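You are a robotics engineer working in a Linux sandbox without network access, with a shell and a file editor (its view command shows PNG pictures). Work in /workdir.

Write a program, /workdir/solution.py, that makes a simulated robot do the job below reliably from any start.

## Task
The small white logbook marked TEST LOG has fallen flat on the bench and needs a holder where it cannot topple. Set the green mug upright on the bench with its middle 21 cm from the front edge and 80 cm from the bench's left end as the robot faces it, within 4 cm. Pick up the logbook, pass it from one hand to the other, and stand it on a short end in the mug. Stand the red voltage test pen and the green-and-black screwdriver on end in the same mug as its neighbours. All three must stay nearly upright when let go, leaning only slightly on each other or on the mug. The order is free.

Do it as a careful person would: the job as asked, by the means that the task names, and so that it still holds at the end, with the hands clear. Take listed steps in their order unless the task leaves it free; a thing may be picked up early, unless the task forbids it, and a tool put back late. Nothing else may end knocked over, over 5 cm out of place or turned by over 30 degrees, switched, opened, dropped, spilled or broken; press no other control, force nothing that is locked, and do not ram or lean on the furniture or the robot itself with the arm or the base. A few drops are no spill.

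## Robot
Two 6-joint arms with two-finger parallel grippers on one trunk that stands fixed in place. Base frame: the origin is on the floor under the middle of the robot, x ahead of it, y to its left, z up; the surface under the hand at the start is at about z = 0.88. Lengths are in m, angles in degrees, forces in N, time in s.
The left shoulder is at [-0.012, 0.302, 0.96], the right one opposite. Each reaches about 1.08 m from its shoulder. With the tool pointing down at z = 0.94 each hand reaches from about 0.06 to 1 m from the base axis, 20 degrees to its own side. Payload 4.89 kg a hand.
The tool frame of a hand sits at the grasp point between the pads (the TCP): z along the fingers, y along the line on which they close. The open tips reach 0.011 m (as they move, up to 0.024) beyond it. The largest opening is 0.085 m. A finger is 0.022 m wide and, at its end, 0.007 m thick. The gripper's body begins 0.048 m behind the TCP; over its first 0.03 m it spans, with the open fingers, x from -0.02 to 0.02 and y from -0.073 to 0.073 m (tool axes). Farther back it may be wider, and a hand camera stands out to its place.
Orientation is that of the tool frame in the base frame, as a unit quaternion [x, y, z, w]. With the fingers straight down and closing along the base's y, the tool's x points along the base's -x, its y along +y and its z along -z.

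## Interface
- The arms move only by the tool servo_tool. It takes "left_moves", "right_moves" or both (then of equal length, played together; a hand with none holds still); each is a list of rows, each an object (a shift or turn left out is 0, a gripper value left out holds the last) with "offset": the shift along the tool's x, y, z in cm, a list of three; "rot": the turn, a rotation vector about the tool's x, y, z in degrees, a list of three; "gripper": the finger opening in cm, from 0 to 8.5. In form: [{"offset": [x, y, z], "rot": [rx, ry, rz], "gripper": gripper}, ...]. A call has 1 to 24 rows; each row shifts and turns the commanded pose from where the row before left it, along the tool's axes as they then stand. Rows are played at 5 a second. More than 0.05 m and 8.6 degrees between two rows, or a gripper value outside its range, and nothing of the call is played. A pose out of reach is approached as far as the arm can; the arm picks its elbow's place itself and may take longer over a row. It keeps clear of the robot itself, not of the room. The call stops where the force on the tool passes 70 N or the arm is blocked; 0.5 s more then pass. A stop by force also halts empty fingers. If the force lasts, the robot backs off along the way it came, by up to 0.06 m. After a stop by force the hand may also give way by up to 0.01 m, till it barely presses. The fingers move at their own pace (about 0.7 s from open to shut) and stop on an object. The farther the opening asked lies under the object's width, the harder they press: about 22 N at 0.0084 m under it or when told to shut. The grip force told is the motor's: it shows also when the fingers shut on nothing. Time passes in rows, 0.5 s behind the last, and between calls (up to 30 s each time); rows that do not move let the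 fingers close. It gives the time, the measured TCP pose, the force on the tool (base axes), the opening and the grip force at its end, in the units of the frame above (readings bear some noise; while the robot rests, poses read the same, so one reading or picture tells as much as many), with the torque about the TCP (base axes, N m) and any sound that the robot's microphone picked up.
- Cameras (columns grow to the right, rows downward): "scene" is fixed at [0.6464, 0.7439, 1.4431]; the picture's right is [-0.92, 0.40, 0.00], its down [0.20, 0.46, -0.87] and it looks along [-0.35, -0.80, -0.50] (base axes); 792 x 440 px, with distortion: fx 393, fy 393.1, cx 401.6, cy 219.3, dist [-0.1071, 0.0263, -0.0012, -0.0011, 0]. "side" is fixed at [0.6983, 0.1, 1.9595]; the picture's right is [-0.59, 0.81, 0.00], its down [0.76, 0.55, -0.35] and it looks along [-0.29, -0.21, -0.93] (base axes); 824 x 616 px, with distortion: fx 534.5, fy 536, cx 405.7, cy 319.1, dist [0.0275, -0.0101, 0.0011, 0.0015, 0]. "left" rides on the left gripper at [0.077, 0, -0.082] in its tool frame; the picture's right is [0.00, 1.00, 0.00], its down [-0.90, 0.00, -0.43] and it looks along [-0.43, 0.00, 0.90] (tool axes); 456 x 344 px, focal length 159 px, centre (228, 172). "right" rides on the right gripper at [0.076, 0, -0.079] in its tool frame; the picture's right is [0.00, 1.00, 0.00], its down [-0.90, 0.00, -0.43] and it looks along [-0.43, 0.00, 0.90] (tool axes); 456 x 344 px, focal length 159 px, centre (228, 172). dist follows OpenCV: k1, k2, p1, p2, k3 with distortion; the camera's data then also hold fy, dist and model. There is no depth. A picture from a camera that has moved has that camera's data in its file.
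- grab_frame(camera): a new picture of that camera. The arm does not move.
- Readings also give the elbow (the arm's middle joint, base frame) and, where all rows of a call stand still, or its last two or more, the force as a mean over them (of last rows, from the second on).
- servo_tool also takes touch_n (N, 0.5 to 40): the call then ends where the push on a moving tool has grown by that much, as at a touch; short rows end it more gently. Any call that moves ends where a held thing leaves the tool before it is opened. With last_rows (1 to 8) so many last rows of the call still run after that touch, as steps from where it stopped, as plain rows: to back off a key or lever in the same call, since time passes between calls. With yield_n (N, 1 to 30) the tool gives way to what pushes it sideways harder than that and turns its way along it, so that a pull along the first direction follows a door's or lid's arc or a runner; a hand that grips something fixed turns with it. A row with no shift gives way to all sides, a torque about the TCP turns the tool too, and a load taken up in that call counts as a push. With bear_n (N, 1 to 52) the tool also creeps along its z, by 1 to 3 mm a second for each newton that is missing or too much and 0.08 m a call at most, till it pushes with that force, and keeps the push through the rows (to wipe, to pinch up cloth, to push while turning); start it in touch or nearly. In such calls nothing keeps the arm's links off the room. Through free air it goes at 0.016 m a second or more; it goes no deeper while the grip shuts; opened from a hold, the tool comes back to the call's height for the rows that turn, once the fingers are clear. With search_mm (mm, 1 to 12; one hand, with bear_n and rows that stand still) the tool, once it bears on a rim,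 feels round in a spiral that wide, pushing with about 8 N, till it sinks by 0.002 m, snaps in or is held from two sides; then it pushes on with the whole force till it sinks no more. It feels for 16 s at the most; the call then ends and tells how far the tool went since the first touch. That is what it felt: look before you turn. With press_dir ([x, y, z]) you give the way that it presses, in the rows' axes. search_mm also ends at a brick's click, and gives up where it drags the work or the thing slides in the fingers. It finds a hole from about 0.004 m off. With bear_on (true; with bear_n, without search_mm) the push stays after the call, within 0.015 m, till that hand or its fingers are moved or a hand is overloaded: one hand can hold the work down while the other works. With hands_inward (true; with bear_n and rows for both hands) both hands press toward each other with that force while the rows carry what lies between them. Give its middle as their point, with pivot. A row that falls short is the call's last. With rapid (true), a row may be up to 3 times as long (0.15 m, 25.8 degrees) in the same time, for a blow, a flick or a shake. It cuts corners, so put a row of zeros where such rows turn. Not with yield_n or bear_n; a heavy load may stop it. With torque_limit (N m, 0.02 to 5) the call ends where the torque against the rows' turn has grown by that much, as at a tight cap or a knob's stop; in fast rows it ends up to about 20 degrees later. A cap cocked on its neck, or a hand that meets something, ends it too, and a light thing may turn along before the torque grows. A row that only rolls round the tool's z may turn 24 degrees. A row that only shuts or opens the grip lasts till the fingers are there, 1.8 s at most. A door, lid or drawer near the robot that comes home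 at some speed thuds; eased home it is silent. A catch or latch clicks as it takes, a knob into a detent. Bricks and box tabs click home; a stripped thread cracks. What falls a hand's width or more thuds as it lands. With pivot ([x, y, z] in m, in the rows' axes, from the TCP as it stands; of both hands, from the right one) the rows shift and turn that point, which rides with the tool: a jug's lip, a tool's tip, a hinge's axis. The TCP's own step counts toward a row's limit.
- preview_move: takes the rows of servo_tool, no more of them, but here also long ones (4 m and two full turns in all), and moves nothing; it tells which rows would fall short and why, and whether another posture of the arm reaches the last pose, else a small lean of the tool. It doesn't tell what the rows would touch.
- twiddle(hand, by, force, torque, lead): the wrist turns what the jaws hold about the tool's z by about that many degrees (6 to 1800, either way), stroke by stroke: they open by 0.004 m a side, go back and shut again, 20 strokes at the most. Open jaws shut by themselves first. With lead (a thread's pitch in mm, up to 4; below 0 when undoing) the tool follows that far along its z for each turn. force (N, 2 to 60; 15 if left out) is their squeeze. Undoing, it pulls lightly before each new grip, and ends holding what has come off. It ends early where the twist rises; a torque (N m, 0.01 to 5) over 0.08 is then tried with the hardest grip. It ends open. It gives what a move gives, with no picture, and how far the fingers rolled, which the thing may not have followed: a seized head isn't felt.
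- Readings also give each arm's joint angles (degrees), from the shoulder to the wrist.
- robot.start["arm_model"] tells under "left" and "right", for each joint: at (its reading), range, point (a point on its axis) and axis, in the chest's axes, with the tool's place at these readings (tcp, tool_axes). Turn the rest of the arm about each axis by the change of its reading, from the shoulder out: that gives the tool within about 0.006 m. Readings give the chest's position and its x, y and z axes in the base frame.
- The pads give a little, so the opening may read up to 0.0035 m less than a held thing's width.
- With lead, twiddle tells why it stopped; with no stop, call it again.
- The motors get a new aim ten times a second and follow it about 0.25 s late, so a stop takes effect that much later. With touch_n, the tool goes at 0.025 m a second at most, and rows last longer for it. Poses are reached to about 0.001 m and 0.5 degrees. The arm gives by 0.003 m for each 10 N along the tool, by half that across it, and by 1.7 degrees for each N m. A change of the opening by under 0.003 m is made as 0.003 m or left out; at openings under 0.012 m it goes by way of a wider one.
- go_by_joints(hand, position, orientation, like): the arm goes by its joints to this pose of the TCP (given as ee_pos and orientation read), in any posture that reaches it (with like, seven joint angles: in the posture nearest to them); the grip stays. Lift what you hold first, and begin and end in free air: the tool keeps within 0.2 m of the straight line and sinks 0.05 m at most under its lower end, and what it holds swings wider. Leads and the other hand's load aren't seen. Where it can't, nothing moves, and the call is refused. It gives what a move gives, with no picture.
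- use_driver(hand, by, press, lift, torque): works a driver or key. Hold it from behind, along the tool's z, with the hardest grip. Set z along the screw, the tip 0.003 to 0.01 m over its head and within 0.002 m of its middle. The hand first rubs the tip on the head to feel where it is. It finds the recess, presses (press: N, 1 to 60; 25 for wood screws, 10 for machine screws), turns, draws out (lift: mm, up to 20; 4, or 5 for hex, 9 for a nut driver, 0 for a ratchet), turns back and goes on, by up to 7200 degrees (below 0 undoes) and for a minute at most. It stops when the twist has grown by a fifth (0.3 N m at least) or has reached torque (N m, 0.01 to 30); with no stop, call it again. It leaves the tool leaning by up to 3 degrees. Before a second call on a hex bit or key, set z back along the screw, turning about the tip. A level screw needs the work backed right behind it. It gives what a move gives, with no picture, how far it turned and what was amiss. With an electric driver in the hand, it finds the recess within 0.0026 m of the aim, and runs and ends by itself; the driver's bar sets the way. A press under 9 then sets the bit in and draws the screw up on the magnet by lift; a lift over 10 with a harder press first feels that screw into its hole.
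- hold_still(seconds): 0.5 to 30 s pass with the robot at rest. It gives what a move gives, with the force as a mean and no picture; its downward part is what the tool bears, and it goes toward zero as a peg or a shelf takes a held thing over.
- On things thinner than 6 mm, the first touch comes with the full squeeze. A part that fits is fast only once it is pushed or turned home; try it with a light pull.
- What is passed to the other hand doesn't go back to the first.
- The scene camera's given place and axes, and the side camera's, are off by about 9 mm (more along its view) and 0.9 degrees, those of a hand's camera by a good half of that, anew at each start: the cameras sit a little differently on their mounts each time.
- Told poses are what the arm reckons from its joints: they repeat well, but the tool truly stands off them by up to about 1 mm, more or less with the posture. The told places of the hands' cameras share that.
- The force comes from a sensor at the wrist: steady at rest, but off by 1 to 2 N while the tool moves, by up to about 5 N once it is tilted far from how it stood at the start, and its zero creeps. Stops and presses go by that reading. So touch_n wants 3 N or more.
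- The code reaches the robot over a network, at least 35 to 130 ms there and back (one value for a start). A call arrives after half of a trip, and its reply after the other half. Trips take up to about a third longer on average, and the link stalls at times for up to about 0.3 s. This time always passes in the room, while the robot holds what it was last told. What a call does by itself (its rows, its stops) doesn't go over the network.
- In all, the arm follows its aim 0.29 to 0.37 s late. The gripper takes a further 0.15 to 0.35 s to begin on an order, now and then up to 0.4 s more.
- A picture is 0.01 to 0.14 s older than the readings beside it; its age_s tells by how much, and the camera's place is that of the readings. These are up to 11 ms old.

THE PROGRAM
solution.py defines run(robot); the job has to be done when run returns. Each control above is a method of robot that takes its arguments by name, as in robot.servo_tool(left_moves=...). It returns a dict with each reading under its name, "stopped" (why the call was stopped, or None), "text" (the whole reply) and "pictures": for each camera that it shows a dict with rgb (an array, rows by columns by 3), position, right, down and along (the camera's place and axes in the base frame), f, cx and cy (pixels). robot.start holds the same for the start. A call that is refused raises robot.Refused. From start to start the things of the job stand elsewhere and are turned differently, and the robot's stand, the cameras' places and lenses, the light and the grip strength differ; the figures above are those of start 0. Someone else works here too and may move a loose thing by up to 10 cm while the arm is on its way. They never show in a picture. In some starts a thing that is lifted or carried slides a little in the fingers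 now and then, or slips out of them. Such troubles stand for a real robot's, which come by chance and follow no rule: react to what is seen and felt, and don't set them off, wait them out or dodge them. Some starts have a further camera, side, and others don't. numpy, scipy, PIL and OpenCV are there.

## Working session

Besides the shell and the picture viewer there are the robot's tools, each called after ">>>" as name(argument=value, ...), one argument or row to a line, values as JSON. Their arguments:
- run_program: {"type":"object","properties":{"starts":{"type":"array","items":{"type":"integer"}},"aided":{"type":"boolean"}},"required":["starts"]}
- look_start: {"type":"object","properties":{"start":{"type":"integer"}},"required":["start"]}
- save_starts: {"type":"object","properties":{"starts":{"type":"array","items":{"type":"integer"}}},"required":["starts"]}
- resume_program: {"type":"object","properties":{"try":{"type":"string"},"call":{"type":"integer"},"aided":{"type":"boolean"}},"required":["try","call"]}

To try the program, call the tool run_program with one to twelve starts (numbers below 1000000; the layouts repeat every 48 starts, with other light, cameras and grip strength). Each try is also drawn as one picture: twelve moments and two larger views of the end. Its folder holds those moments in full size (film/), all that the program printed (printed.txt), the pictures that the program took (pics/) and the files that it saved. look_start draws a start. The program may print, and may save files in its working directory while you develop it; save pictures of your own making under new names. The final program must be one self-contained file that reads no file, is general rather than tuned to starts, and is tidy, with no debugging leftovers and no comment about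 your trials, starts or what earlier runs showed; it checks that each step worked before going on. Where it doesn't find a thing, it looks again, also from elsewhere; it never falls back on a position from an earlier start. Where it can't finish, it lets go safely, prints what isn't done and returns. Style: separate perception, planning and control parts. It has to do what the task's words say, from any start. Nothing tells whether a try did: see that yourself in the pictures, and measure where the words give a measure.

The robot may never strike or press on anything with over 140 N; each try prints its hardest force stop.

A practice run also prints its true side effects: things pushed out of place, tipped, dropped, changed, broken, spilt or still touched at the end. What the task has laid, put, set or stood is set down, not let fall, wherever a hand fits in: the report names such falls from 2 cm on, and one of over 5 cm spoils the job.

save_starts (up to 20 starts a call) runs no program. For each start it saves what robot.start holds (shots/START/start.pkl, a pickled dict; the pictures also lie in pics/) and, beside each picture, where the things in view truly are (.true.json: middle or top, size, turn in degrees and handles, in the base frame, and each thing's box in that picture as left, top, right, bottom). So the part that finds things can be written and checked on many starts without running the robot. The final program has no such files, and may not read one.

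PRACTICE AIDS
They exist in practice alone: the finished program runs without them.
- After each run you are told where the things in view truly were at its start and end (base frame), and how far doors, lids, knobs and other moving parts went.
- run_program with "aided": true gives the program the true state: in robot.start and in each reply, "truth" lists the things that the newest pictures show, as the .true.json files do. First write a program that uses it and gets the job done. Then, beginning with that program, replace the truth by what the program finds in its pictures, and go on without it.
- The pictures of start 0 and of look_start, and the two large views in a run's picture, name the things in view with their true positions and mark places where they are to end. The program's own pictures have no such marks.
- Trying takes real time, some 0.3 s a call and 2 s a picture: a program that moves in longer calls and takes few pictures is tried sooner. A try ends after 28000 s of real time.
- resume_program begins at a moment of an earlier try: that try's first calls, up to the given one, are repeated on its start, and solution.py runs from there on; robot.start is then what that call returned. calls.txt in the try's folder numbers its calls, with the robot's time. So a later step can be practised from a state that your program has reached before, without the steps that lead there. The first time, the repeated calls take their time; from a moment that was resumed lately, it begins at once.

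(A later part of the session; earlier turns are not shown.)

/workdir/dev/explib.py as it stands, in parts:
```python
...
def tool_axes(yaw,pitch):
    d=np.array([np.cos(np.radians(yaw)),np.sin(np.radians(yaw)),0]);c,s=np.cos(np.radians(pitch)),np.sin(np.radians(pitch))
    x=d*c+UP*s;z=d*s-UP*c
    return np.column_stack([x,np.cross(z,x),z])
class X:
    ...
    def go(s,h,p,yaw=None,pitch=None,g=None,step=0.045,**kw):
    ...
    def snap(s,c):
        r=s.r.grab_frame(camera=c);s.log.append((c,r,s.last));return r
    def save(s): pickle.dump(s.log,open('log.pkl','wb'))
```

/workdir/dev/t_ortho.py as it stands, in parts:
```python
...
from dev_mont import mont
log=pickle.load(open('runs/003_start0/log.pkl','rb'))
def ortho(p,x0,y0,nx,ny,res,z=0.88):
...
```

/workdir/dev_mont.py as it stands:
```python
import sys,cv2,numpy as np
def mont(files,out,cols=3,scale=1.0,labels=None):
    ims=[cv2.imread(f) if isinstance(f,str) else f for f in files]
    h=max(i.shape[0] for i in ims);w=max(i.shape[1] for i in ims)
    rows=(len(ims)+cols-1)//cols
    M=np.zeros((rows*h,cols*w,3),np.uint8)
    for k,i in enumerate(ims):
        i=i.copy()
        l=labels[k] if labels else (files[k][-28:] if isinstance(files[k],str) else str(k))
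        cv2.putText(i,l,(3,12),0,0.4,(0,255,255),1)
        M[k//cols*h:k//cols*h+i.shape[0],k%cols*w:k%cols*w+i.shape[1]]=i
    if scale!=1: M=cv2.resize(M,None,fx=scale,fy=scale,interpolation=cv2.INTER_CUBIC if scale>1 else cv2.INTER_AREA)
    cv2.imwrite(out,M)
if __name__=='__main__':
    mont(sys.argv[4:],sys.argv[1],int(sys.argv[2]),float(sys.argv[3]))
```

View /workdir/v/a.png

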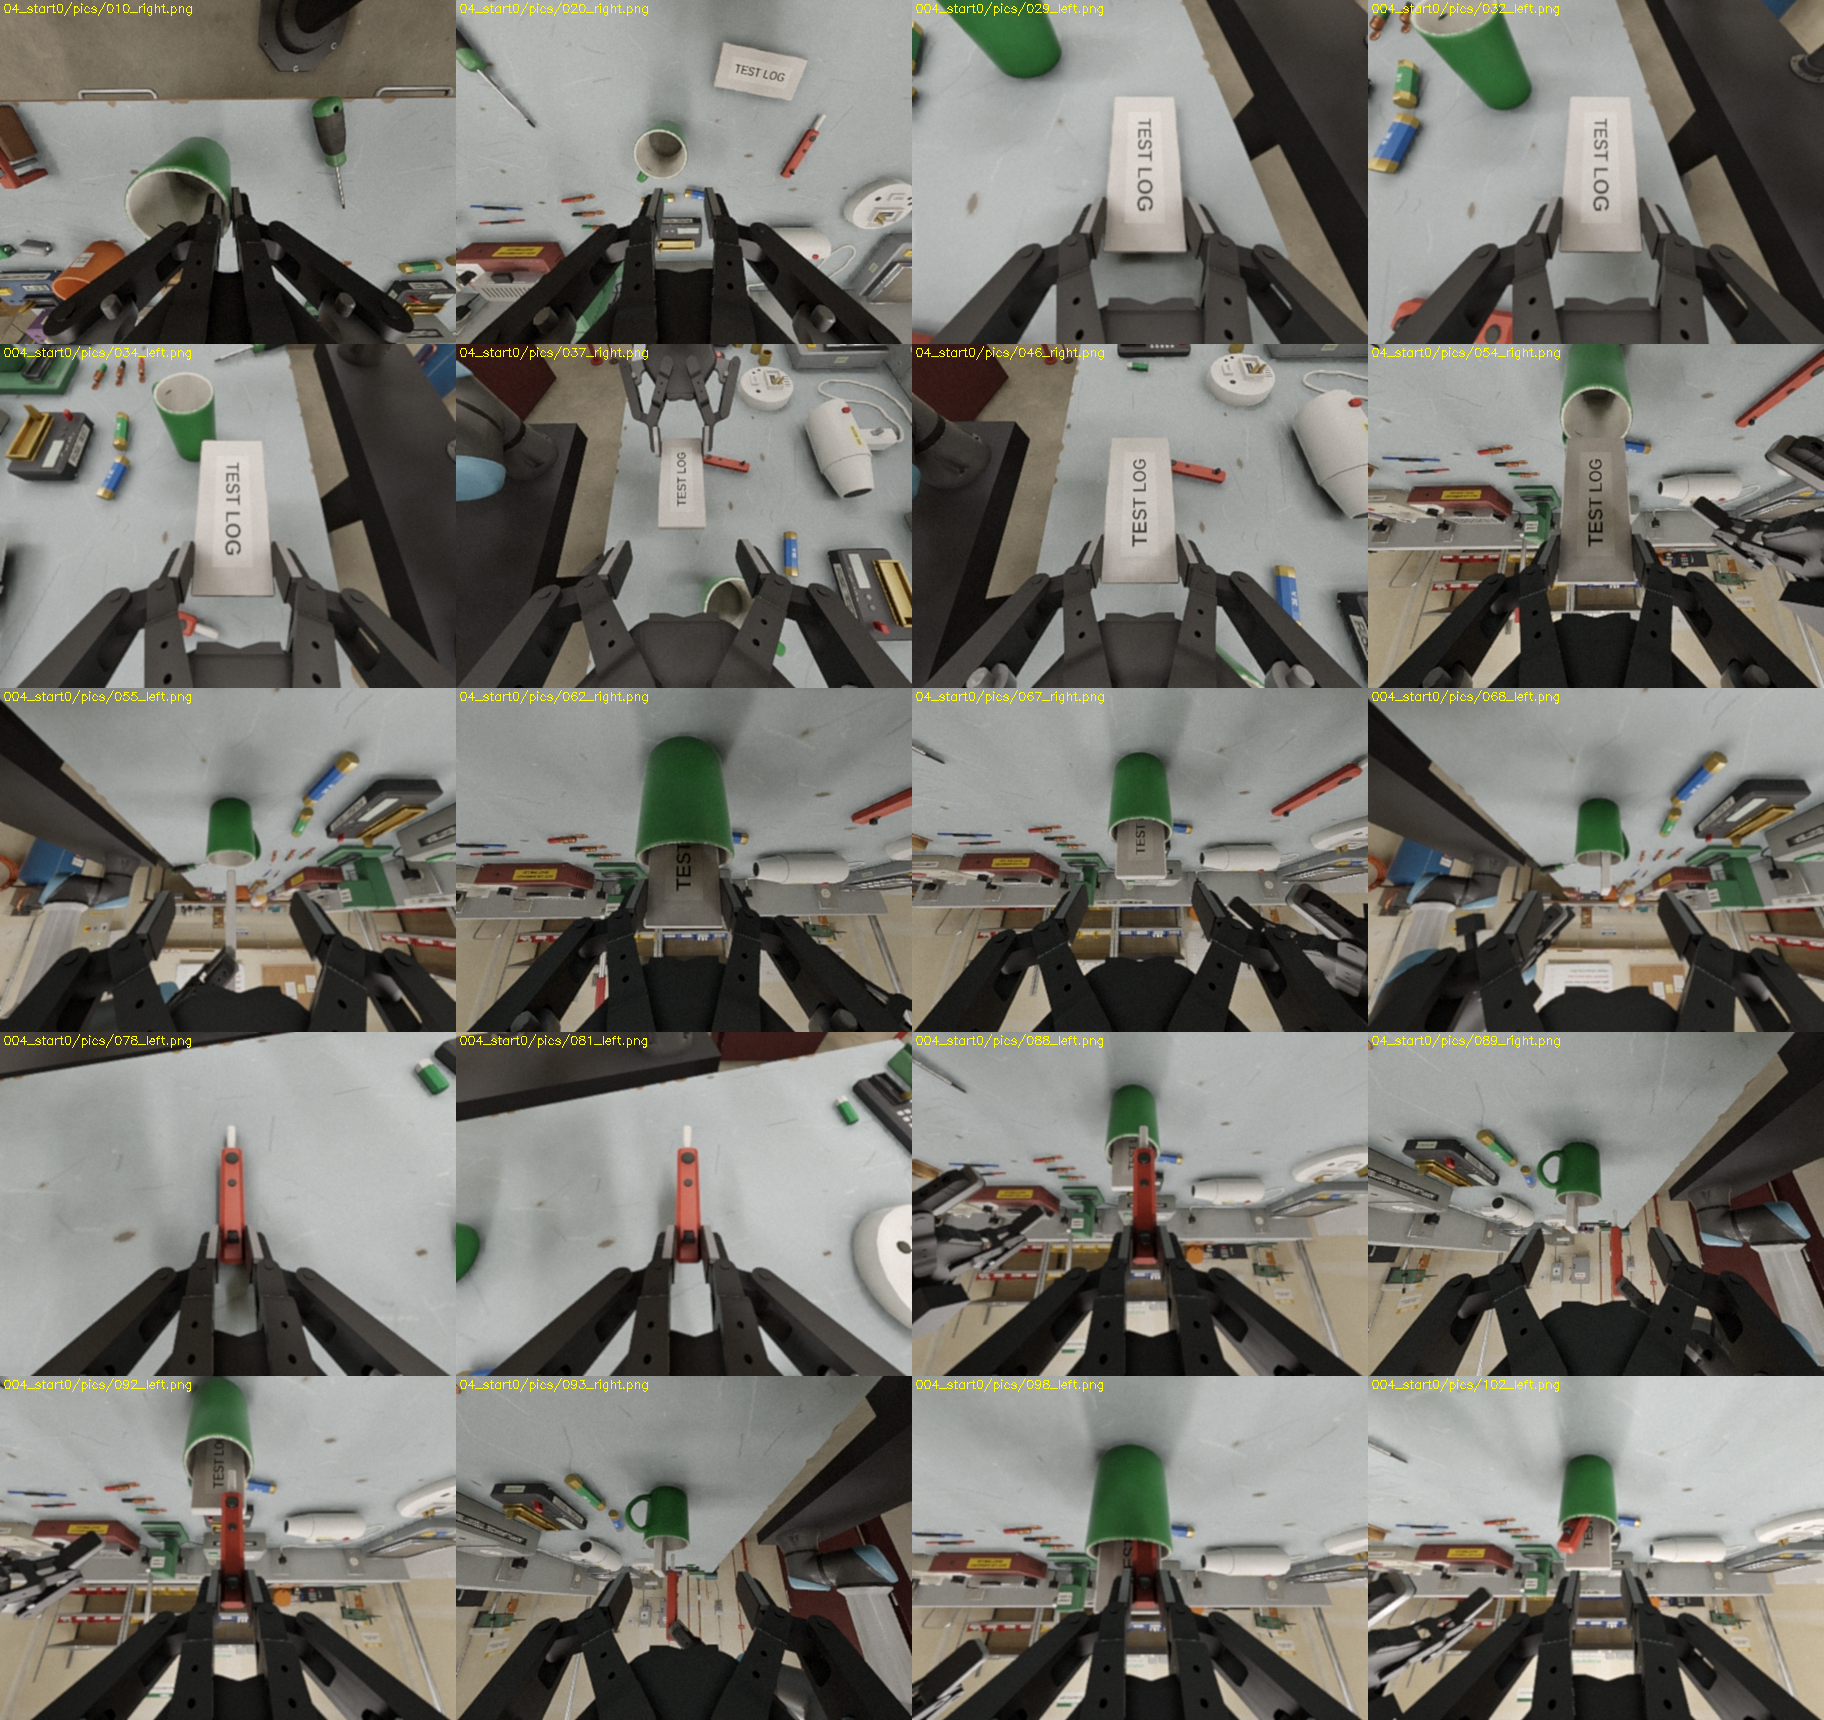

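```bash
cd /workdir; cat > dev/t_col.py <<'E'
import pickle,json,glob,cv2,numpy as np
def proj(p,P):
    P=np.atleast_2d(P)-p['position'];d=P@p['along'];return np.stack([p['cx']-.5+p['f']*(P@p['right'])/d,p['cy']-.5+p['f']*(P@p['down'])/d],-1)
out={}
for i in range(40):
    s=pickle.load(open(f'shots/{i}/start.pkl','rb'))
    for h in('left','right'):
        p=s['pictures'][h];T={t['name']:t for t in json.load(open(f'shots/{i}/pics/000_{h}.true.json'))['things']}
        im=p['rgb'].astype('f4')
        def samp(P):
            uv=np.round(proj(p,P)).astype(int);ok=(uv[:,0]>0)&(uv[:,0]<455)&(uv[:,1]>0)&(uv[:,1]<195)
            return im[uv[ok,1],uv[ok,0]]
        xf=T['repair bench top']['top'][0]-.38
        g=np.stack(np.meshgrid(np.linspace(xf+.03,xf+.3,30),np.linspace(-.5,.5,80),[.88]),-1).reshape(-1,3)
        B=samp(g);bench=np.median(B,0)
        def feat(v):
            L=np.log((v+10)/(bench+10));return np.stack([L[:,0]-L[:,1],L[:,2]-L[:,1],L.mean(1)],1)
        out.setdefault('benchrgb',[]).append(bench)
        F=feat(B);out.setdefault('bench_p10',[]).append(np.percentile(F,10,0));out.setdefault('bench_p90',[]).append(np.percentile(F,90,0))
        for n,key,al,z in[('fire test logbook','log',np.r_[-.06:-.05:3j,.05:.06:3j],.892),('voltage test pen','pen',np.r_[-.035:-.01:6j],.894),('cross screwdriver','grip',np.r_[-.07:-.03:6j],.9),('cross screwdriver','neck',np.r_[-.012:-.004:3j],.9)]:
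            if n in T:
                t=T[n];a=np.radians(t['yaw']);v=samp(np.array([[t['centre'][0]+k*np.cos(a),t['centre'][1]+k*np.sin(a),z] for k in al]))
                if len(v)>2 and abs(t['centre'][1]-p['position'][1])<.3: out.setdefault(key,[]).append(np.median(feat(v),0))
        F=feat(im[200:].reshape(-1,3)); out.setdefault('finger',[]).append(np.median(feat(im[300:340,100:125].reshape(-1,3)),0))
        v=samp(g*[0,1,1]+[xf-.06,0,0])
        if len(v):out.setdefault('floor',[]).append(np.median(feat(v),0))
np.set_printoptions(precision=3,suppress=True)
for k,v in out.items(): v=np.array(v);print(k,len(v),'min',v.min(0),'p10',np.percentile(v,10,0),'med',np.median(v,0),'p90',np.percentile(v,90,0),'max',v.max(0))
E
python3 dev/t_col.py
cat > dev/e3.py <<'E'
def run(robot):
    x=X(robot)
    def look(h,cam,yaw,pitch):
        R=tool_axes(yaw,pitch);x.go(h,np.array(cam)-R@[0.077,0,-0.081],yaw=yaw,pitch=pitch);x.snap(h)
    x.snap('left');x.snap('right')
    for h,s in(('left',1),('right',-1)):
        o='right' if h=='left' else 'left'
        x.go(o,[0.42,-s*0.45,1.25],yaw=180,pitch=0)
        look(h,[0.52,s*0.58,1.33],180,20)
        look(h,[0.52,s*0.25,1.33],180,20)
        look(h,[0.54,s*0.18,1.15],180,25)
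        look(h,[0.44,s*0.18,1.15],180,0)
        look(h,[0.54,s*0.12,1.15],180+s*80,25)
        look(h,[0.54,s*0.22,1.15],180-s*80,25)
        look(h,[0.60,s*0.18,1.16],180,45)
        x.go(h,[0.5,s*0.2,1.1],pitch=0,g=0);x.snap(h)
        x.go(h,[0.42,s*0.45,1.25],g=8.5)
    x.save()
E
cat dev/explib.py dev/e3.py | sed 's/^        print(h,.t.*$/        pass/' > solution.py
```

```text
benchrgb 80 min [127. 134. 131.] p10 [144.  150.  152.7] med [161. 169. 169.] p90 [182.1 187.3 191.1] max [202. 209. 212.]
bench_p10 80 min [-0.022 -0.095 -0.286] p10 [-0.018 -0.035 -0.228] med [-0.011 -0.019 -0.132] p90 [-0.006 -0.011 -0.071] max [-0.001  0.    -0.05 ]
bench_p90 80 min [0.006 0.    0.023] p10 [0.006 0.005 0.029] med [0.012 0.006 0.038] p90 [0.019 0.012 0.066] max [0.036 0.017 0.252]
log 37 min [ 0.029 -0.037  0.09 ] p10 [ 0.04  -0.031  0.12 ] med [ 0.048 -0.023  0.149] p90 [ 0.059 -0.015  0.182] max [ 0.067 -0.009  0.349]
finger 80 min [ 0.031 -0.14  -1.781] p10 [ 0.042 -0.107 -1.708] med [ 0.074 -0.079 -1.589] p90 [ 0.093 -0.043 -0.306] max [ 0.106 -0.026 -0.239]
floor 76 min [ 0.065 -0.164 -0.603] p10 [ 0.081 -0.15  -0.536] med [ 0.091 -0.137 -0.459] p90 [ 0.1   -0.116 -0.413] max [ 0.107 -0.101 -0.34 ]
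grip 55 min [ 0.019 -0.114 -1.195] p10 [ 0.054 -0.087 -1.071] med [ 0.077 -0.068 -0.902] p90 [ 0.092 -0.043 -0.796] max [ 0.112  0.009 -0.718]
neck 59 min [-0.314 -0.406 -0.709] p10 [-0.265 -0.331 -0.562] med [-0.211 -0.274 -0.409] p90 [-0.098 -0.141 -0.292] max [-0.025 -0.025 -0.091]
pen 24 min [ 0.338 -0.251 -0.85 ] p10 [ 0.416 -0.181 -0.562] med [ 0.599 -0.141 -0.366] p90 [ 0.72  -0.064 -0.269] max [ 0.755 -0.035 -0.196]
```

>>> run_program(
  starts=[1,5,7],
  aided=true,
)

```text
start 1: the program ran to its end; ended at 53 s after 38 calls; force stops 0; side effects: none; picture: runs/005_start1/film.png
truly, at the start (base frame, m): mug middle [0.503, -0.262, 0.927], turned -175.0 degrees; repair bench top top [0.78, -0.05, 0.88], turned -90.0 degrees; fire test logbook middle [0.584, 0.335, 0.886], turned 59.0 degrees; voltage test pen middle [0.781, 0.253, 0.888], turned 60.0 degrees; cross screwdriver middle [0.441, 0.066, 0.895], turned 114.0 degrees; voltage test pen switch middle [0.756, 0.209, 0.899], turned to -20.0 degrees (shut -20.0, open 20.0); cartridge fuse middle [0.74, 0.134, 0.89], turned 78.0 degrees; cartridge fuse middle [0.75, 0.034, 0.89], turned 98.0 degrees
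truly, at the end (base frame, m): mug middle [0.503, -0.262, 0.927], turned -175.0 degrees; repair bench top top [0.78, -0.05, 0.88], turned -90.0 degrees; fire test logbook middle [0.584, 0.335, 0.886], turned 59.0 degrees; voltage test pen middle [0.781, 0.253, 0.888], turned 60.0 degrees; cross screwdriver middle [0.441, 0.066, 0.895], turned 114.0 degrees; penlight cell middle [0.55, 0.61, 0.886], turned 170.0 degrees; remote battery bay spring contact middle [0.566, 0.68, 0.908], slid to -0.0 (shut 0.0, open 0.008)
truly, parts that move: voltage test pen switch turns from -20 (shut) to 20 (open) degrees: -20 at the start, -20 to -20 on the way, -20 at the end; remote battery bay spring contact slides from 0 (shut) to 8 (open) mm: -0 at the start, -0 to -0 on the way, -0 at the end; guest room remote power key slides from 0 (shut) to 3 (open) mm: -0 at the start, -0 to -0 on the way, -0 at the end; guest room smoke alarm test key slides from 0 (shut) to 3 (open) mm: -0 at the start, -0 to -0 on the way, -0 at the end; remote tester switch turns from -20 (shut) to 20 (open) degrees: -20 at the start, -20 to -20 on the way, -20 at the end; smoke alarm battery bay spring contact slides from 0 (shut) to 6 (open) mm: -0 at the start, -0 to -0 on the way, -0 at the end; guest room hair dryer reset key slides from 0 (shut) to 3 (open) mm: -0 at the start, -0 to -0 on the way, -0 at the end; fuse tester switch turns from -20 (shut) to 20 (open) degrees: -20 at the start, -20 to -20 on the way, -20 at the end

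start 5: the program ran to its end; ended at 50 s after 38 calls; force stops 0; side effects: none; picture: runs/005_start5/film.png
truly, at the start (base frame, m): mug middle [0.572, -0.546, 0.927], turned 36.0 degrees; repair bench top top [0.73, -0.1, 0.88], turned -90.0 degrees; fire test logbook middle [0.4, 0.238, 0.886], turned -106.0 degrees; voltage test pen middle [0.686, 0.308, 0.888], turned -107.0 degrees; cross screwdriver middle [0.485, -0.213, 0.895], turned 154.0 degrees; amber bulb middle [0.73, -0.58, 0.938], turned 90.0 degrees; sleeved wire splice middle [0.725, -0.42, 0.883], turned 85.0 degrees; cartridge fuse middle [0.69, 0.007, 0.89], turned 78.0 degrees; cable lug middle [0.7, -0.214, 0.886], turned 99.0 degrees; sleeved wire splice middle [0.77, -0.43, 0.883], turned 94.0 degrees; daylight bulb middle [0.73, -0.66, 0.938], turned 90.0 degrees
truly, at the end (base frame, m): mug middle [0.572, -0.546, 0.927], turned 36.0 degrees; repair bench top top [0.73, -0.1, 0.88], turned -90.0 degrees; fire test logbook middle [0.4, 0.238, 0.886], turned -106.0 degrees; voltage test pen middle [0.686, 0.308, 0.888], turned -107.0 degrees; cross screwdriver middle [0.485, -0.213, 0.895], turned 154.0 degrees; penlight cell middle [0.5, 0.56, 0.886], turned 170.0 degrees; remote battery bay spring contact middle [0.516, 0.63, 0.908], slid to -0.0 (shut 0.0, open 0.008); guest room remote middle [0.54, 0.63, 0.892], turned -90.0 degrees; guest room smoke alarm test key middle [0.685, 0.5, 0.911], slid to -0.0 (shut 0.0, open 0.003); guest room remote power key middle [0.608, 0.63, 0.899], slid to -0.0 (shut 0.0, open 0.003)
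truly, parts that move: remote battery bay spring contact slides from 0 (shut) to 8 (open) mm: -0 at the start, -0 to -0 on the way, -0 at the end; guest room remote power key slides from 0 (shut) to 3 (open) mm: -0 at the start, -0 to -0 on the way, -0 at the end; guest room smoke alarm test key slides from 0 (shut) to 3 (open) mm: -0 at the start, -0 to -0 on the way, -0 at the end; smoke alarm battery bay spring contact slides from 0 (shut) to 6 (open) mm: -0 at the start, -0 to -0 on the way, -0 at the end; remote tester switch turns from -20 (shut) to 20 (open) degrees: -20 at the start, -20 to -20 on the way, -20 at the end; voltage test pen switch turns from -20 (shut) to 20 (open) degrees: -20 at the start, -20 to -20 on the way, -20 at the end; guest room hair dryer reset key slides from 0 (shut) to 3 (open) mm: -0 at the start, -0 to -0 on the way, -0 at the end; hair dryer fan turns from 0 (shut) to 360 (open) degrees: 0 at the start, 0 to 0 on the way, 0 at the end

start 7: the program ran to its end; ended at 49 s after 38 calls; force stops 0; side effects: none; picture: runs/005_start7/film.png
truly, at the start (base frame, m): mug middle [0.536, -0.351, 0.927], turned -79.0 degrees; repair bench top top [0.78, 0.0, 0.88], turned -90.0 degrees; fire test logbook middle [0.659, 0.393, 0.886], turned 179.0 degrees; voltage test pen middle [0.603, 0.277, 0.888], turned -104.0 degrees; cross screwdriver middle [0.432, 0.105, 0.895], turned 96.0 degrees
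truly, at the end (base frame, m): mug middle [0.536, -0.351, 0.927], turned -79.0 degrees; repair bench top top [0.78, 0.0, 0.88], turned -90.0 degrees; fire test logbook middle [0.659, 0.393, 0.886], turned 179.0 degrees; voltage test pen middle [0.603, 0.277, 0.888], turned -104.0 degrees; cross screwdriver middle [0.432, 0.105, 0.895], turned 96.0 degrees; voltage test pen switch middle [0.615, 0.325, 0.899], turned to -20.0 degrees (shut -20.0, open 20.0); penlight cell middle [0.55, 0.66, 0.886], turned 170.0 degrees
truly, parts that move: remote battery bay spring contact slides from 0 (shut) to 8 (open) mm: -0 at the start, -0 to -0 on the way, -0 at the end; guest room smoke alarm test key slides from 0 (shut) to 3 (open) mm: -0 at the start, -0 to -0 on the way, -0 at the end; guest room remote power key slides from 0 (shut) to 3 (open) mm: -0 at the start, -0 to -0 on the way, -0 at the end; smoke alarm battery bay spring contact slides from 0 (shut) to 6 (open) mm: -0 at the start, -0 to -0 on the way, -0 at the end; remote tester switch turns from -20 (shut) to 20 (open) degrees: -20 at the start, -20 to -20 on the way, -20 at the end; voltage test pen switch turns from -20 (shut) to 20 (open) degrees: -20 at the start, -20 to -20 on the way, -20 at the end; fuse tester switch turns from -20 (shut) to 20 (open) degrees: -20 at the start, -20 to -20 on the way, -20 at the end; fuse tester clips spring contact slides from 0 (shut) to 7 (open) mm: -0 at the start, -0 to -0 on the way, -0 at the end
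```

```bash
cd /workdir; mkdir -p src; cat > dev/t_cal.py <<'E'
import pickle,cv2,numpy as np,sys,time,itertools
from scipy.spatial.transform import Rotation
from scipy.optimize import least_squares
sys.path.insert(0,'.')
from dev_mont import mont
np.set_printoptions(precision=2,suppress=True,linewidth=150)
class View:
    def __init__(s,p):
        s.rgb=p['rgb'];s.c0=np.array(p['position']);R=np.column_stack([p['right'],p['down'],p['along']]);s.R0=Rotation.from_matrix(R).as_matrix()
        s.K=np.array([[p['f'],0,p['cx']-.5],[0,p['f'],p['cy']-.5],[0,0,1]]);s.mount(np.zeros(6))
        im=cv2.GaussianBlur(s.rgb.astype('f4'),(0,0),0.8)
        g=np.stack(np.meshgrid(np.linspace(.42,.65,30),np.linspace(-.5,.5,80),[.88]),-1).reshape(-1,3)
        uv=np.round(s.project(g)).astype(int);ok=(uv[:,0]>0)&(uv[:,0]<455)&(uv[:,1]>0)&(uv[:,1]<195)
        b=np.median(im[uv[ok,1],uv[ok,0]],0);L=np.log((im+10)/(b+10));s.r=L[...,0]-L[...,1];s.b=L[...,2]-L[...,1];s.l=L.mean(2)
        off=((np.abs(s.r-.003)>.04)|(s.b>.05)|(s.b<-.1)|(s.l<-.5)|(s.l>.2)).astype('u1')
        off=cv2.morphologyEx(off,cv2.MORPH_CLOSE,np.ones((3,3)))
        n,lab,st,_=cv2.connectedComponentsWithStats(off)
        s.bare=~((st[:,4]>130)&(np.arange(n)>0))[lab]
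    def mount(s,m): s.c=s.c0+s.R0@m[:3];s.R=s.R0@Rotation.from_rotvec(m[3:]).as_matrix()
    def project(s,P):
        q=(P-s.c)@s.R@s.K.T;return q[...,:2]/q[...,2:]
    def onplane(s,uv,z):
        d=np.concatenate([uv,np.ones((len(uv),1))],1)@np.linalg.inv(s.K).T@s.R.T;return s.c+d*((z-s.c[2])/d[:,2:])
    def warp(s,img,x0,y0,n,res,z):
        A=np.array([[0,res,x0-s.c[0]],[res,0,y0-s.c[1]],[0,0,z-s.c[2]]])
        return cv2.warpPerspective(img,s.K@s.R.T@A,n[::-1],flags=cv2.INTER_LINEAR|cv2.WARP_INVERSE_MAP)
def calib(views,yc,dbg=None):
    x0,y0,n,res=0.3,yc-0.3,(450,600),0.001
    m=np.zeros(7)
    for reach in (18,5):
        T=[];M=[]
        for v in views:
            v.mount(m[:6])
            w=v.warp(cv2.erode(v.bare.astype('f4'),np.ones((7,7)),borderValue=0),x0,y0,n,res,.88+m[6])>.99
            g=v.warp(np.log(v.rgb.astype('f4').mean(2)+10),x0,y0,n,res,.88+m[6]);wf=w.astype('f4')
            bl=lambda sg:cv2.GaussianBlur(g*wf,(0,0),sg)/(cv2.GaussianBlur(wf,(0,0),sg)+1e-6)
            T.append((bl(1.2)-bl(5))*wf);M.append(w)
        if dbg: mont([cv2.cvtColor(np.clip(128+t*3000,0,255).astype('u1')*mm,cv2.COLOR_GRAY2BGR) for t,mm in zip(T,M)],dbg,3)
        h=12;matches=[]
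        for i in range(len(views)):
            ok=cv2.erode(M[i].astype('u1'),np.ones((2*h-5,2*h-5)));e=h+reach+1;ok[:e]=0;ok[-e:]=0;ok[:,:e]=0;ok[:,-e:]=0
            pts=cv2.goodFeaturesToTrack(T[i],40,0.01,15,mask=ok,blockSize=13)
            for c,r in pts.reshape(-1,2).astype(int):
                for j in range(len(views)):
                    if j==i or not M[j][r-h+3:r+h-2,c-h+3:c+h-2].all():continue
                    S=cv2.matchTemplate(T[j][r-h-reach:r+h+reach+1,c-h-reach:c+h+reach+1],T[i][r-h:r+h+1,c-h:c+h+1],cv2.TM_CCOEFF_NORMED)
                    _,top,_,(a,b)=cv2.minMaxLoc(S)
                    if top<.7 or min(a,b)==0 or max(a,b)==2*reach:continue
                    da=(S[b,a+1]-S[b,a-1])/2/(2*top-S[b,a+1]-S[b,a-1]);db=(S[b+1,a]-S[b-1,a])/2/(2*top-S[b+1,a]-S[b-1,a])
                    P=np.array([x0+r*res,y0+c*res,.88+m[6]]);Q=P+res*np.array([b+db-reach,a+da-reach,0])
                    matches.append((i,j,*views[i].project(P),*views[j].project(Q),top))
        A=np.array(matches)
        def res_(p):
            out=np.zeros((len(A),2))
            for k,v in enumerate(views):
                v.mount(p[:6]);a=A[:,0]==k;b=A[:,1]==k
                out[a]+=v.onplane(A[a,2:4],.88+p[6])[:,:2];out[b]-=v.onplane(A[b,4:6],.88+p[6])[:,:2]
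            return np.r_[out.ravel()/.0007,p/[.005,.005,.005,.01,.01,.01,ZP]]
        sol=least_squares(res_,m,loss='soft_l1',x_scale=[.005,.005,.005,.01,.01,.01,.002]);sol=least_squares(res_,sol.x,loss='cauchy',x_scale=[.005,.005,.005,.01,.01,.01,.002]);m=sol.x
        r=sol.fun[:-7].reshape(-1,2)*.7
    print('   n',len(A),'med res mm',round(np.median(np.linalg.norm(r,axis=1)),2),'mount',m[:3]*1e3,np.degrees(m[3:6]),'z',round(m[6]*1e3,2))
    return m
for st in(1,5,7):
    log=pickle.load(open(f'runs/005_start{st}/log.pkl','rb'))
    for h,s in(('left',1),('right',-1)):
        L=[(r,l) for c,r,l in log if c==h];V=[View(r['pictures'][h]) for r,l in L]
        print(st,h)
        for ZP,idx in((.002,[3,4,5,6,7]),(.0002,[3,4,5,6,7]),(.0002,[4,5,6]),(.0002,[2,4,5,6,7])):
            t=time.time();m=calib([V[k] for k in idx],s*.18,'v/a.png' if (st,h,ZP)==(5,'left',.002) else None)
            # closed finger tip in the tool frame
            v=V[8];v.mount(m[:6]);l=L[8][1];R=Rotation.from_quat(l[h+'_orientation']).as_matrix();p=np.array(l[h+'_ee_pos'])
            u=v.project(p+R@[0.011,0,0.0246]);g=v.rgb.astype('f4').mean(2)
            r0=int(u[1]);c0=int(round(u[0]));row=g[r0+5:r0+9,c0-20:c0+21].mean(0);w=np.clip(np.median(row[[0,1,2,-1,-2,-3]])*.75-row,0,20);cc=c0-20+(w*np.arange(41)).sum()/w.sum()
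            col=g[r0-8:r0+9,c0-2:c0+3].mean(1);k=np.argmin(np.diff(col))
            print('       tip predicted',u,'seen',round(cc,1),r0-8+k+.5,'t',round(time.time()-t,1))
E
python3 dev/t_cal.py
```

```text
1 left
   n 127 med res mm 0.37 mount [-4.2   0.13  1.36] [ 0.44 -0.26 -0.09] z 1.94
       tip predicted [233.28 189.4 ] seen 234.0 193.5 t 0.4
   n 124 med res mm 0.37 mount [-4.17  0.14  1.36] [ 0.44 -0.27 -0.09] z 1.93
       tip predicted [233.26 189.4 ] seen 234.0 193.5 t 0.4
   n 31 med res mm 0.33 mount [-3.93  0.08  0.87] [ 0.52 -0.33 -0.11] z 0.01
       tip predicted [233.09 189.64] seen 234.0 193.5 t 0.2
   n 97 med res mm 0.28 mount [-4.27  1.09  1.97] [ 0.59 -0.25 -0.07] z 2.31
       tip predicted [233.36 188.69] seen 234.2 193.5 t 0.4
1 right
   n 261 med res mm 0.44 mount [ 0.22 -1.15  1.08] [-0.36 -0.22 -0.08] z -1.51
       tip predicted [227.81 190.13] seen 228.0 192.5 t 0.4
   n 262 med res mm 0.44 mount [ 0.22 -1.14  1.14] [-0.36 -0.22 -0.08] z -1.48
       tip predicted [227.82 190.13] seen 228.0 192.5 t 0.3
   n 68 med res mm 0.35 mount [-0.51 -0.14  2.21] [-0.26 -0.08 -0.15] z 0.02
       tip predicted [228.38 189.26] seen 228.0 192.5 t 0.2
   n 236 med res mm 0.53 mount [ 0.04 -1.05  1.83] [-0.37 -0.18 -0.07] z -1.16
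       tip predicted [227.95 190.09] seen 228.0 192.5 t 0.3
5 left
   n 268 med res mm 0.62 mount [-0.22 -0.39 13.71] [0.46 0.08 0.37] z 0.5
       tip predicted [227.74 192.11] seen 227.9 196.5 t 0.4
   n 271 med res mm 0.6 mount [-0.3  -0.34 13.56] [0.48 0.1  0.39] z 0.33
       tip predicted [227.81 192.07] seen 227.9 196.5 t 0.4
   n 90 med res mm 0.54 mount [-0.63 -0.17 13.91] [0.51 0.17 0.3 ] z 0.06
       tip predicted [228.06 191.98] seen 227.9 196.5 t 0.2
   n 210 med res mm 0.77 mount [-0.95  0.1  16.02] [0.45 0.23 0.3 ] z 1.61
       tip predicted [228.38 191.8 ] seen 227.9 196.5 t 0.4
5 right
   n 101 med res mm 0.54 mount [  0.94   1.85 -10.7 ] [ 0.03 -0.29 -0.11] z -1.86
       tip predicted [226.92 186.27] seen 226.9 187.5 t 0.3
   n 98 med res mm 0.56 mount [  0.97   1.83 -10.5 ] [ 0.02 -0.3  -0.11] z -1.76
       tip predicted [226.9 186.3] seen 226.9 187.5 t 0.3
   n 22 med res mm 0.75 mount [ 2.06  3.2  -7.52] [ 0.18 -0.48  0.16] z 0.02
       tip predicted [226.11 185.42] seen 227.0 187.5 t 0.1
   n 127 med res mm 0.48 mount [  1.12   2.31 -10.29] [ 0.11 -0.32 -0.13] z -1.64
       tip predicted [226.79 185.98] seen 227.0 187.5 t 0.2
7 left
   n 217 med res mm 0.59 mount [-1.1  -3.16  3.68] [ 0.57  0.18 -0.08] z 1.12
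       tip predicted [228.29 193.99] seen 228.4 198.5 t 0.3
   n 217 med res mm 0.6 mount [-1.09 -3.16  3.64] [ 0.57  0.18 -0.09] z 1.1
       tip predicted [228.28 193.99] seen 228.4 198.5 t 0.3
   n 61 med res mm 0.53 mount [-1.06 -3.73  2.9 ] [0.52 0.18 0.06] z 0.06
       tip predicted [228.29 194.46] seen 228.3 198.5 t 0.2
   n 246 med res mm 0.68 mount [-1.2  -2.8   4.18] [ 0.61  0.2  -0.03] z 1.41
       tip predicted [228.38 193.72] seen 228.4 198.5 t 0.3
7 right
   n 446 med res mm 0.37 mount [-0.81  3.64  5.78] [-0.52  0.11  0.29] z -0.3
       tip predicted [228.25 184.75] seen 228.6 187.5 t 0.4
   n 442 med res mm 0.37 mount [-0.81  3.61  5.83] [-0.53  0.11  0.28] z -0.24
       tip predicted [228.25 184.77] seen 228.6 187.5 t 0.4
   n 125 med res mm 0.32 mount [0.19 3.32 5.72] [-0.59 -0.08  0.41] z -0.06
       tip predicted [227.46 184.97] seen 228.6 187.5 t 0.2
   n 415 med res mm 0.5 mount [-0.01  4.12  5.88] [-0.44 -0.06  0.19] z -0.2
       tip predicted [227.63 184.35] seen 228.6 187.5 t 0.4
```

```bash
cd /workdir; cat > dev/t_noise.py <<'E'
import pickle,numpy as np
from scipy.spatial.transform import Rotation as Ro
np.set_printoptions(precision=3,suppress=True,linewidth=150)
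for h in('left','right'):
    A=[];B=[];C=[];P=[]
    for i in range(40):
        s=pickle.load(open(f'shots/{i}/start.pkl','rb'));p=s['pictures'][h];N=Ro.from_quat([0,1,0,0])
        A.append((Ro.from_quat(s[h+'_orientation'])*N.inv()).as_rotvec(degrees=True))
        B.append(Ro.from_matrix(np.column_stack([p['right'],p['down'],p['along']])))
        C.append((Ro.from_matrix(np.array(s['arm_model'][h]['tool_axes']).T)*N.inv()).as_rotvec(degrees=True))
        P.append(np.r_[p['position']-np.array(s[h+'_ee_pos']),p['position']-np.array(s['arm_model'][h]['tcp'])-[0,0,.96],np.array(s[h+'_ee_pos'])-np.array(s['arm_model'][h]['tcp'])-[0,0,.96]])
    M=Ro.concatenate(B).mean();B=np.array([(b*M.inv()).as_rotvec(degrees=True) for b in B]);A=np.array(A);C=np.array(C)
    print(h,'ee',A.std(0),'cam',B.std(0),'model',C.std(0),'ee-cam',(A-B).std(0),'ee-model',(A-C).std(0),'cam-model',(B-C).std(0));print(np.mean(P,0)*1e3,np.std(P,0)*1e3,M.as_matrix())
E
python3 dev/t_noise.py
sed -e 's/def mount(s,m): s.c=/def mount(s,m,ff=0):\n        s.K[0,0]=s.K[1,1]=158.7*(1+ff);s.c=/; s/m=np.zeros(7)/m=np.zeros(8)/; s/v.mount(m\[:6\])/v.mount(m[:6],m[7])/; s/v.mount(p\[:6\])/v.mount(p[:6],p[7])/; s/,ZP\]\]/,ZP,.03]]/; s/,.002\])/,.002,.01])/g; s/fun\[:-7\]/fun[:-8]/; s/round(m\[6\]\*1e3,2))/round(m[6]*1e3,2),"f%",round(m[7]*100,2))/; s/for ZP,idx in.*/for ZP,idx in((.002,[2,3,4,5,6,7]),):/' dev/t_cal.py > dev/t_cal2.py; python3 dev/t_cal2.py
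```

```text
left ee [0.061 0.057 0.078] cam [0.072 0.065 0.072] model [0.06  0.051 0.057] ee-cam [0.064 0.057 0.055] ee-model [0.025 0.026 0.038] cam-model [0.06  0.051 0.044]
[-76.855   0.07   83.007 -76.892   0.12   83.04   -0.038   0.05    0.033] [0.319 0.304 0.339 0.288 0.283 0.368 0.128 0.14  0.123] [[ 0.     0.903  0.43 ]
 [ 1.     0.    -0.   ]
 [-0.     0.43  -0.903]]
right ee [0.07  0.095 0.075] cam [0.089 0.089 0.072] model [0.067 0.076 0.065] ee-cam [0.067 0.061 0.062] ee-model [0.029 0.035 0.033] cam-model [0.06  0.049 0.048]
[-76.858  -0.062  80.535 -76.84   -0.005  80.502   0.018   0.058  -0.032] [0.305 0.201 0.423 0.314 0.206 0.399 0.105 0.134 0.108] [[-0.     0.902  0.431]
 [ 1.    -0.     0.   ]
 [ 0.     0.431 -0.902]]
1 left
   n 171 med res mm 0.39 mount [-4.41  0.53  0.75] [ 0.51 -0.23 -0.08] z 1.95 f% 0.29
       tip predicted [233.44 189.07] seen 234.0 193.5 t 0.5
1 right
   n 363 med res mm 0.48 mount [ 0.24 -1.11  1.68] [-0.37 -0.22 -0.06] z -1.18 f% 0.03
       tip predicted [227.78 190.14] seen 228.0 192.5 t 0.5
5 left
   n 333 med res mm 0.76 mount [-0.51 -0.38 14.12] [0.39 0.14 0.35] z 1.39 f% 0.62
       tip predicted [228.   192.11] seen 227.9 196.5 t 0.6
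5 right
   n 191 med res mm 0.46 mount [  1.01   2.38 -10.73] [ 0.12 -0.31 -0.14] z -1.65 f% 0.18
       tip predicted [226.87 185.9 ] seen 227.0 187.5 t 0.3
7 left
   n 348 med res mm 0.63 mount [-1.24 -2.82  4.23] [ 0.61  0.21 -0.04] z 1.43 f% -0.05
       tip predicted [228.4  193.73] seen 228.4 198.5 t 0.4
7 right
   n 606 med res mm 0.42 mount [-0.34  4.24  4.68] [-0.42  0.    0.14] z -0.2 f% 0.61
       tip predicted [227.89 184.17] seen 228.6 187.5 t 0.5
```

```bash
cd /workdir; cat > dev/t_dim.py <<'E'
import re
src=open('dev/t_cal.py').read().split('for st in')[0]
exec(src)
ZP=.002
log=pickle.load(open('runs/003_start0/log.pkl','rb'))
VL=[View(r['pictures'][c]) for c,r,l in log if c=='left'];VR=[View(r['pictures'][c]) for c,r,l in log if c=='right']
ml=calib(VL[1:8],.25);mr=calib(VR[:6],-.33)
for v in VL:v.mount(ml[:6])
for v in VR:v.mount(mr[:6])
def strip(v,c,yaw,z,L=.115,W=.03,res=.00015,up=False):
    d=np.array([np.cos(np.radians(yaw)),np.sin(np.radians(yaw)),0]);n=np.array([-d[1],d[0],0])
    if up: n=d;d=np.array([0,0,1.])
    a,b=np.meshgrid(np.arange(-L,L,res),np.arange(-W,W,res));P=np.array([*c,z])+a[...,None]*d+b[...,None]*n
    uv=v.project(P).astype('f4');im=cv2.remap(v.rgb[...,::-1].copy(),uv[...,0],uv[...,1],cv2.INTER_CUBIC)
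    for k in range(-11,12):
        x=int((k*.01+L)/res);cv2.line(im,(x,0),(x,im.shape[0]),(255,0,0) if k else (0,0,255),1);cv2.putText(im,str(k*10),(x+2,12),0,.4,(0,0,0))
    for k in range(-4,5):
        y=int((k*.01+W)/res);cv2.line(im,(0,y),(im.shape[1],y),(255,0,0) if k else (0,0,255),1)
    return im
log4=pickle.load(open('runs/004_start0/log.pkl','rb'))
V4=[(c,View(r['pictures'][c])) for c,r,l in log4 if c!='scene']
v=V4[10][1];print(V4[10][0]);v.mount(ml[:6])
cv2.imwrite('v/a.png',np.vstack([strip(VR[1],(.443,-.239),26,.895,W=.022),strip(VL[4],(.579,.325),164,.892,W=.015),strip(v,(.561,.05),0,.93,W=.05,up=True)]))
E
python3 dev/t_dim.py
```

```text
   n 546 med res mm 0.72 mount [-3.99 -0.1  -0.13] [ 0.32  0.25 -0.12] z 2.0
   n 59 med res mm 0.78 mount [  2.64   0.09 -16.22] [-0.94 -0.38  0.66] z 0.81
right
numpy/_core/fromnumeric.py:3860: RuntimeWarning: Mean of empty slice.
  return _methods._mean(a, axis=axis, dtype=dtype,
numpy/_core/_methods.py:136: RuntimeWarning: invalid value encountered in divide
  ret = um.true_divide(
```

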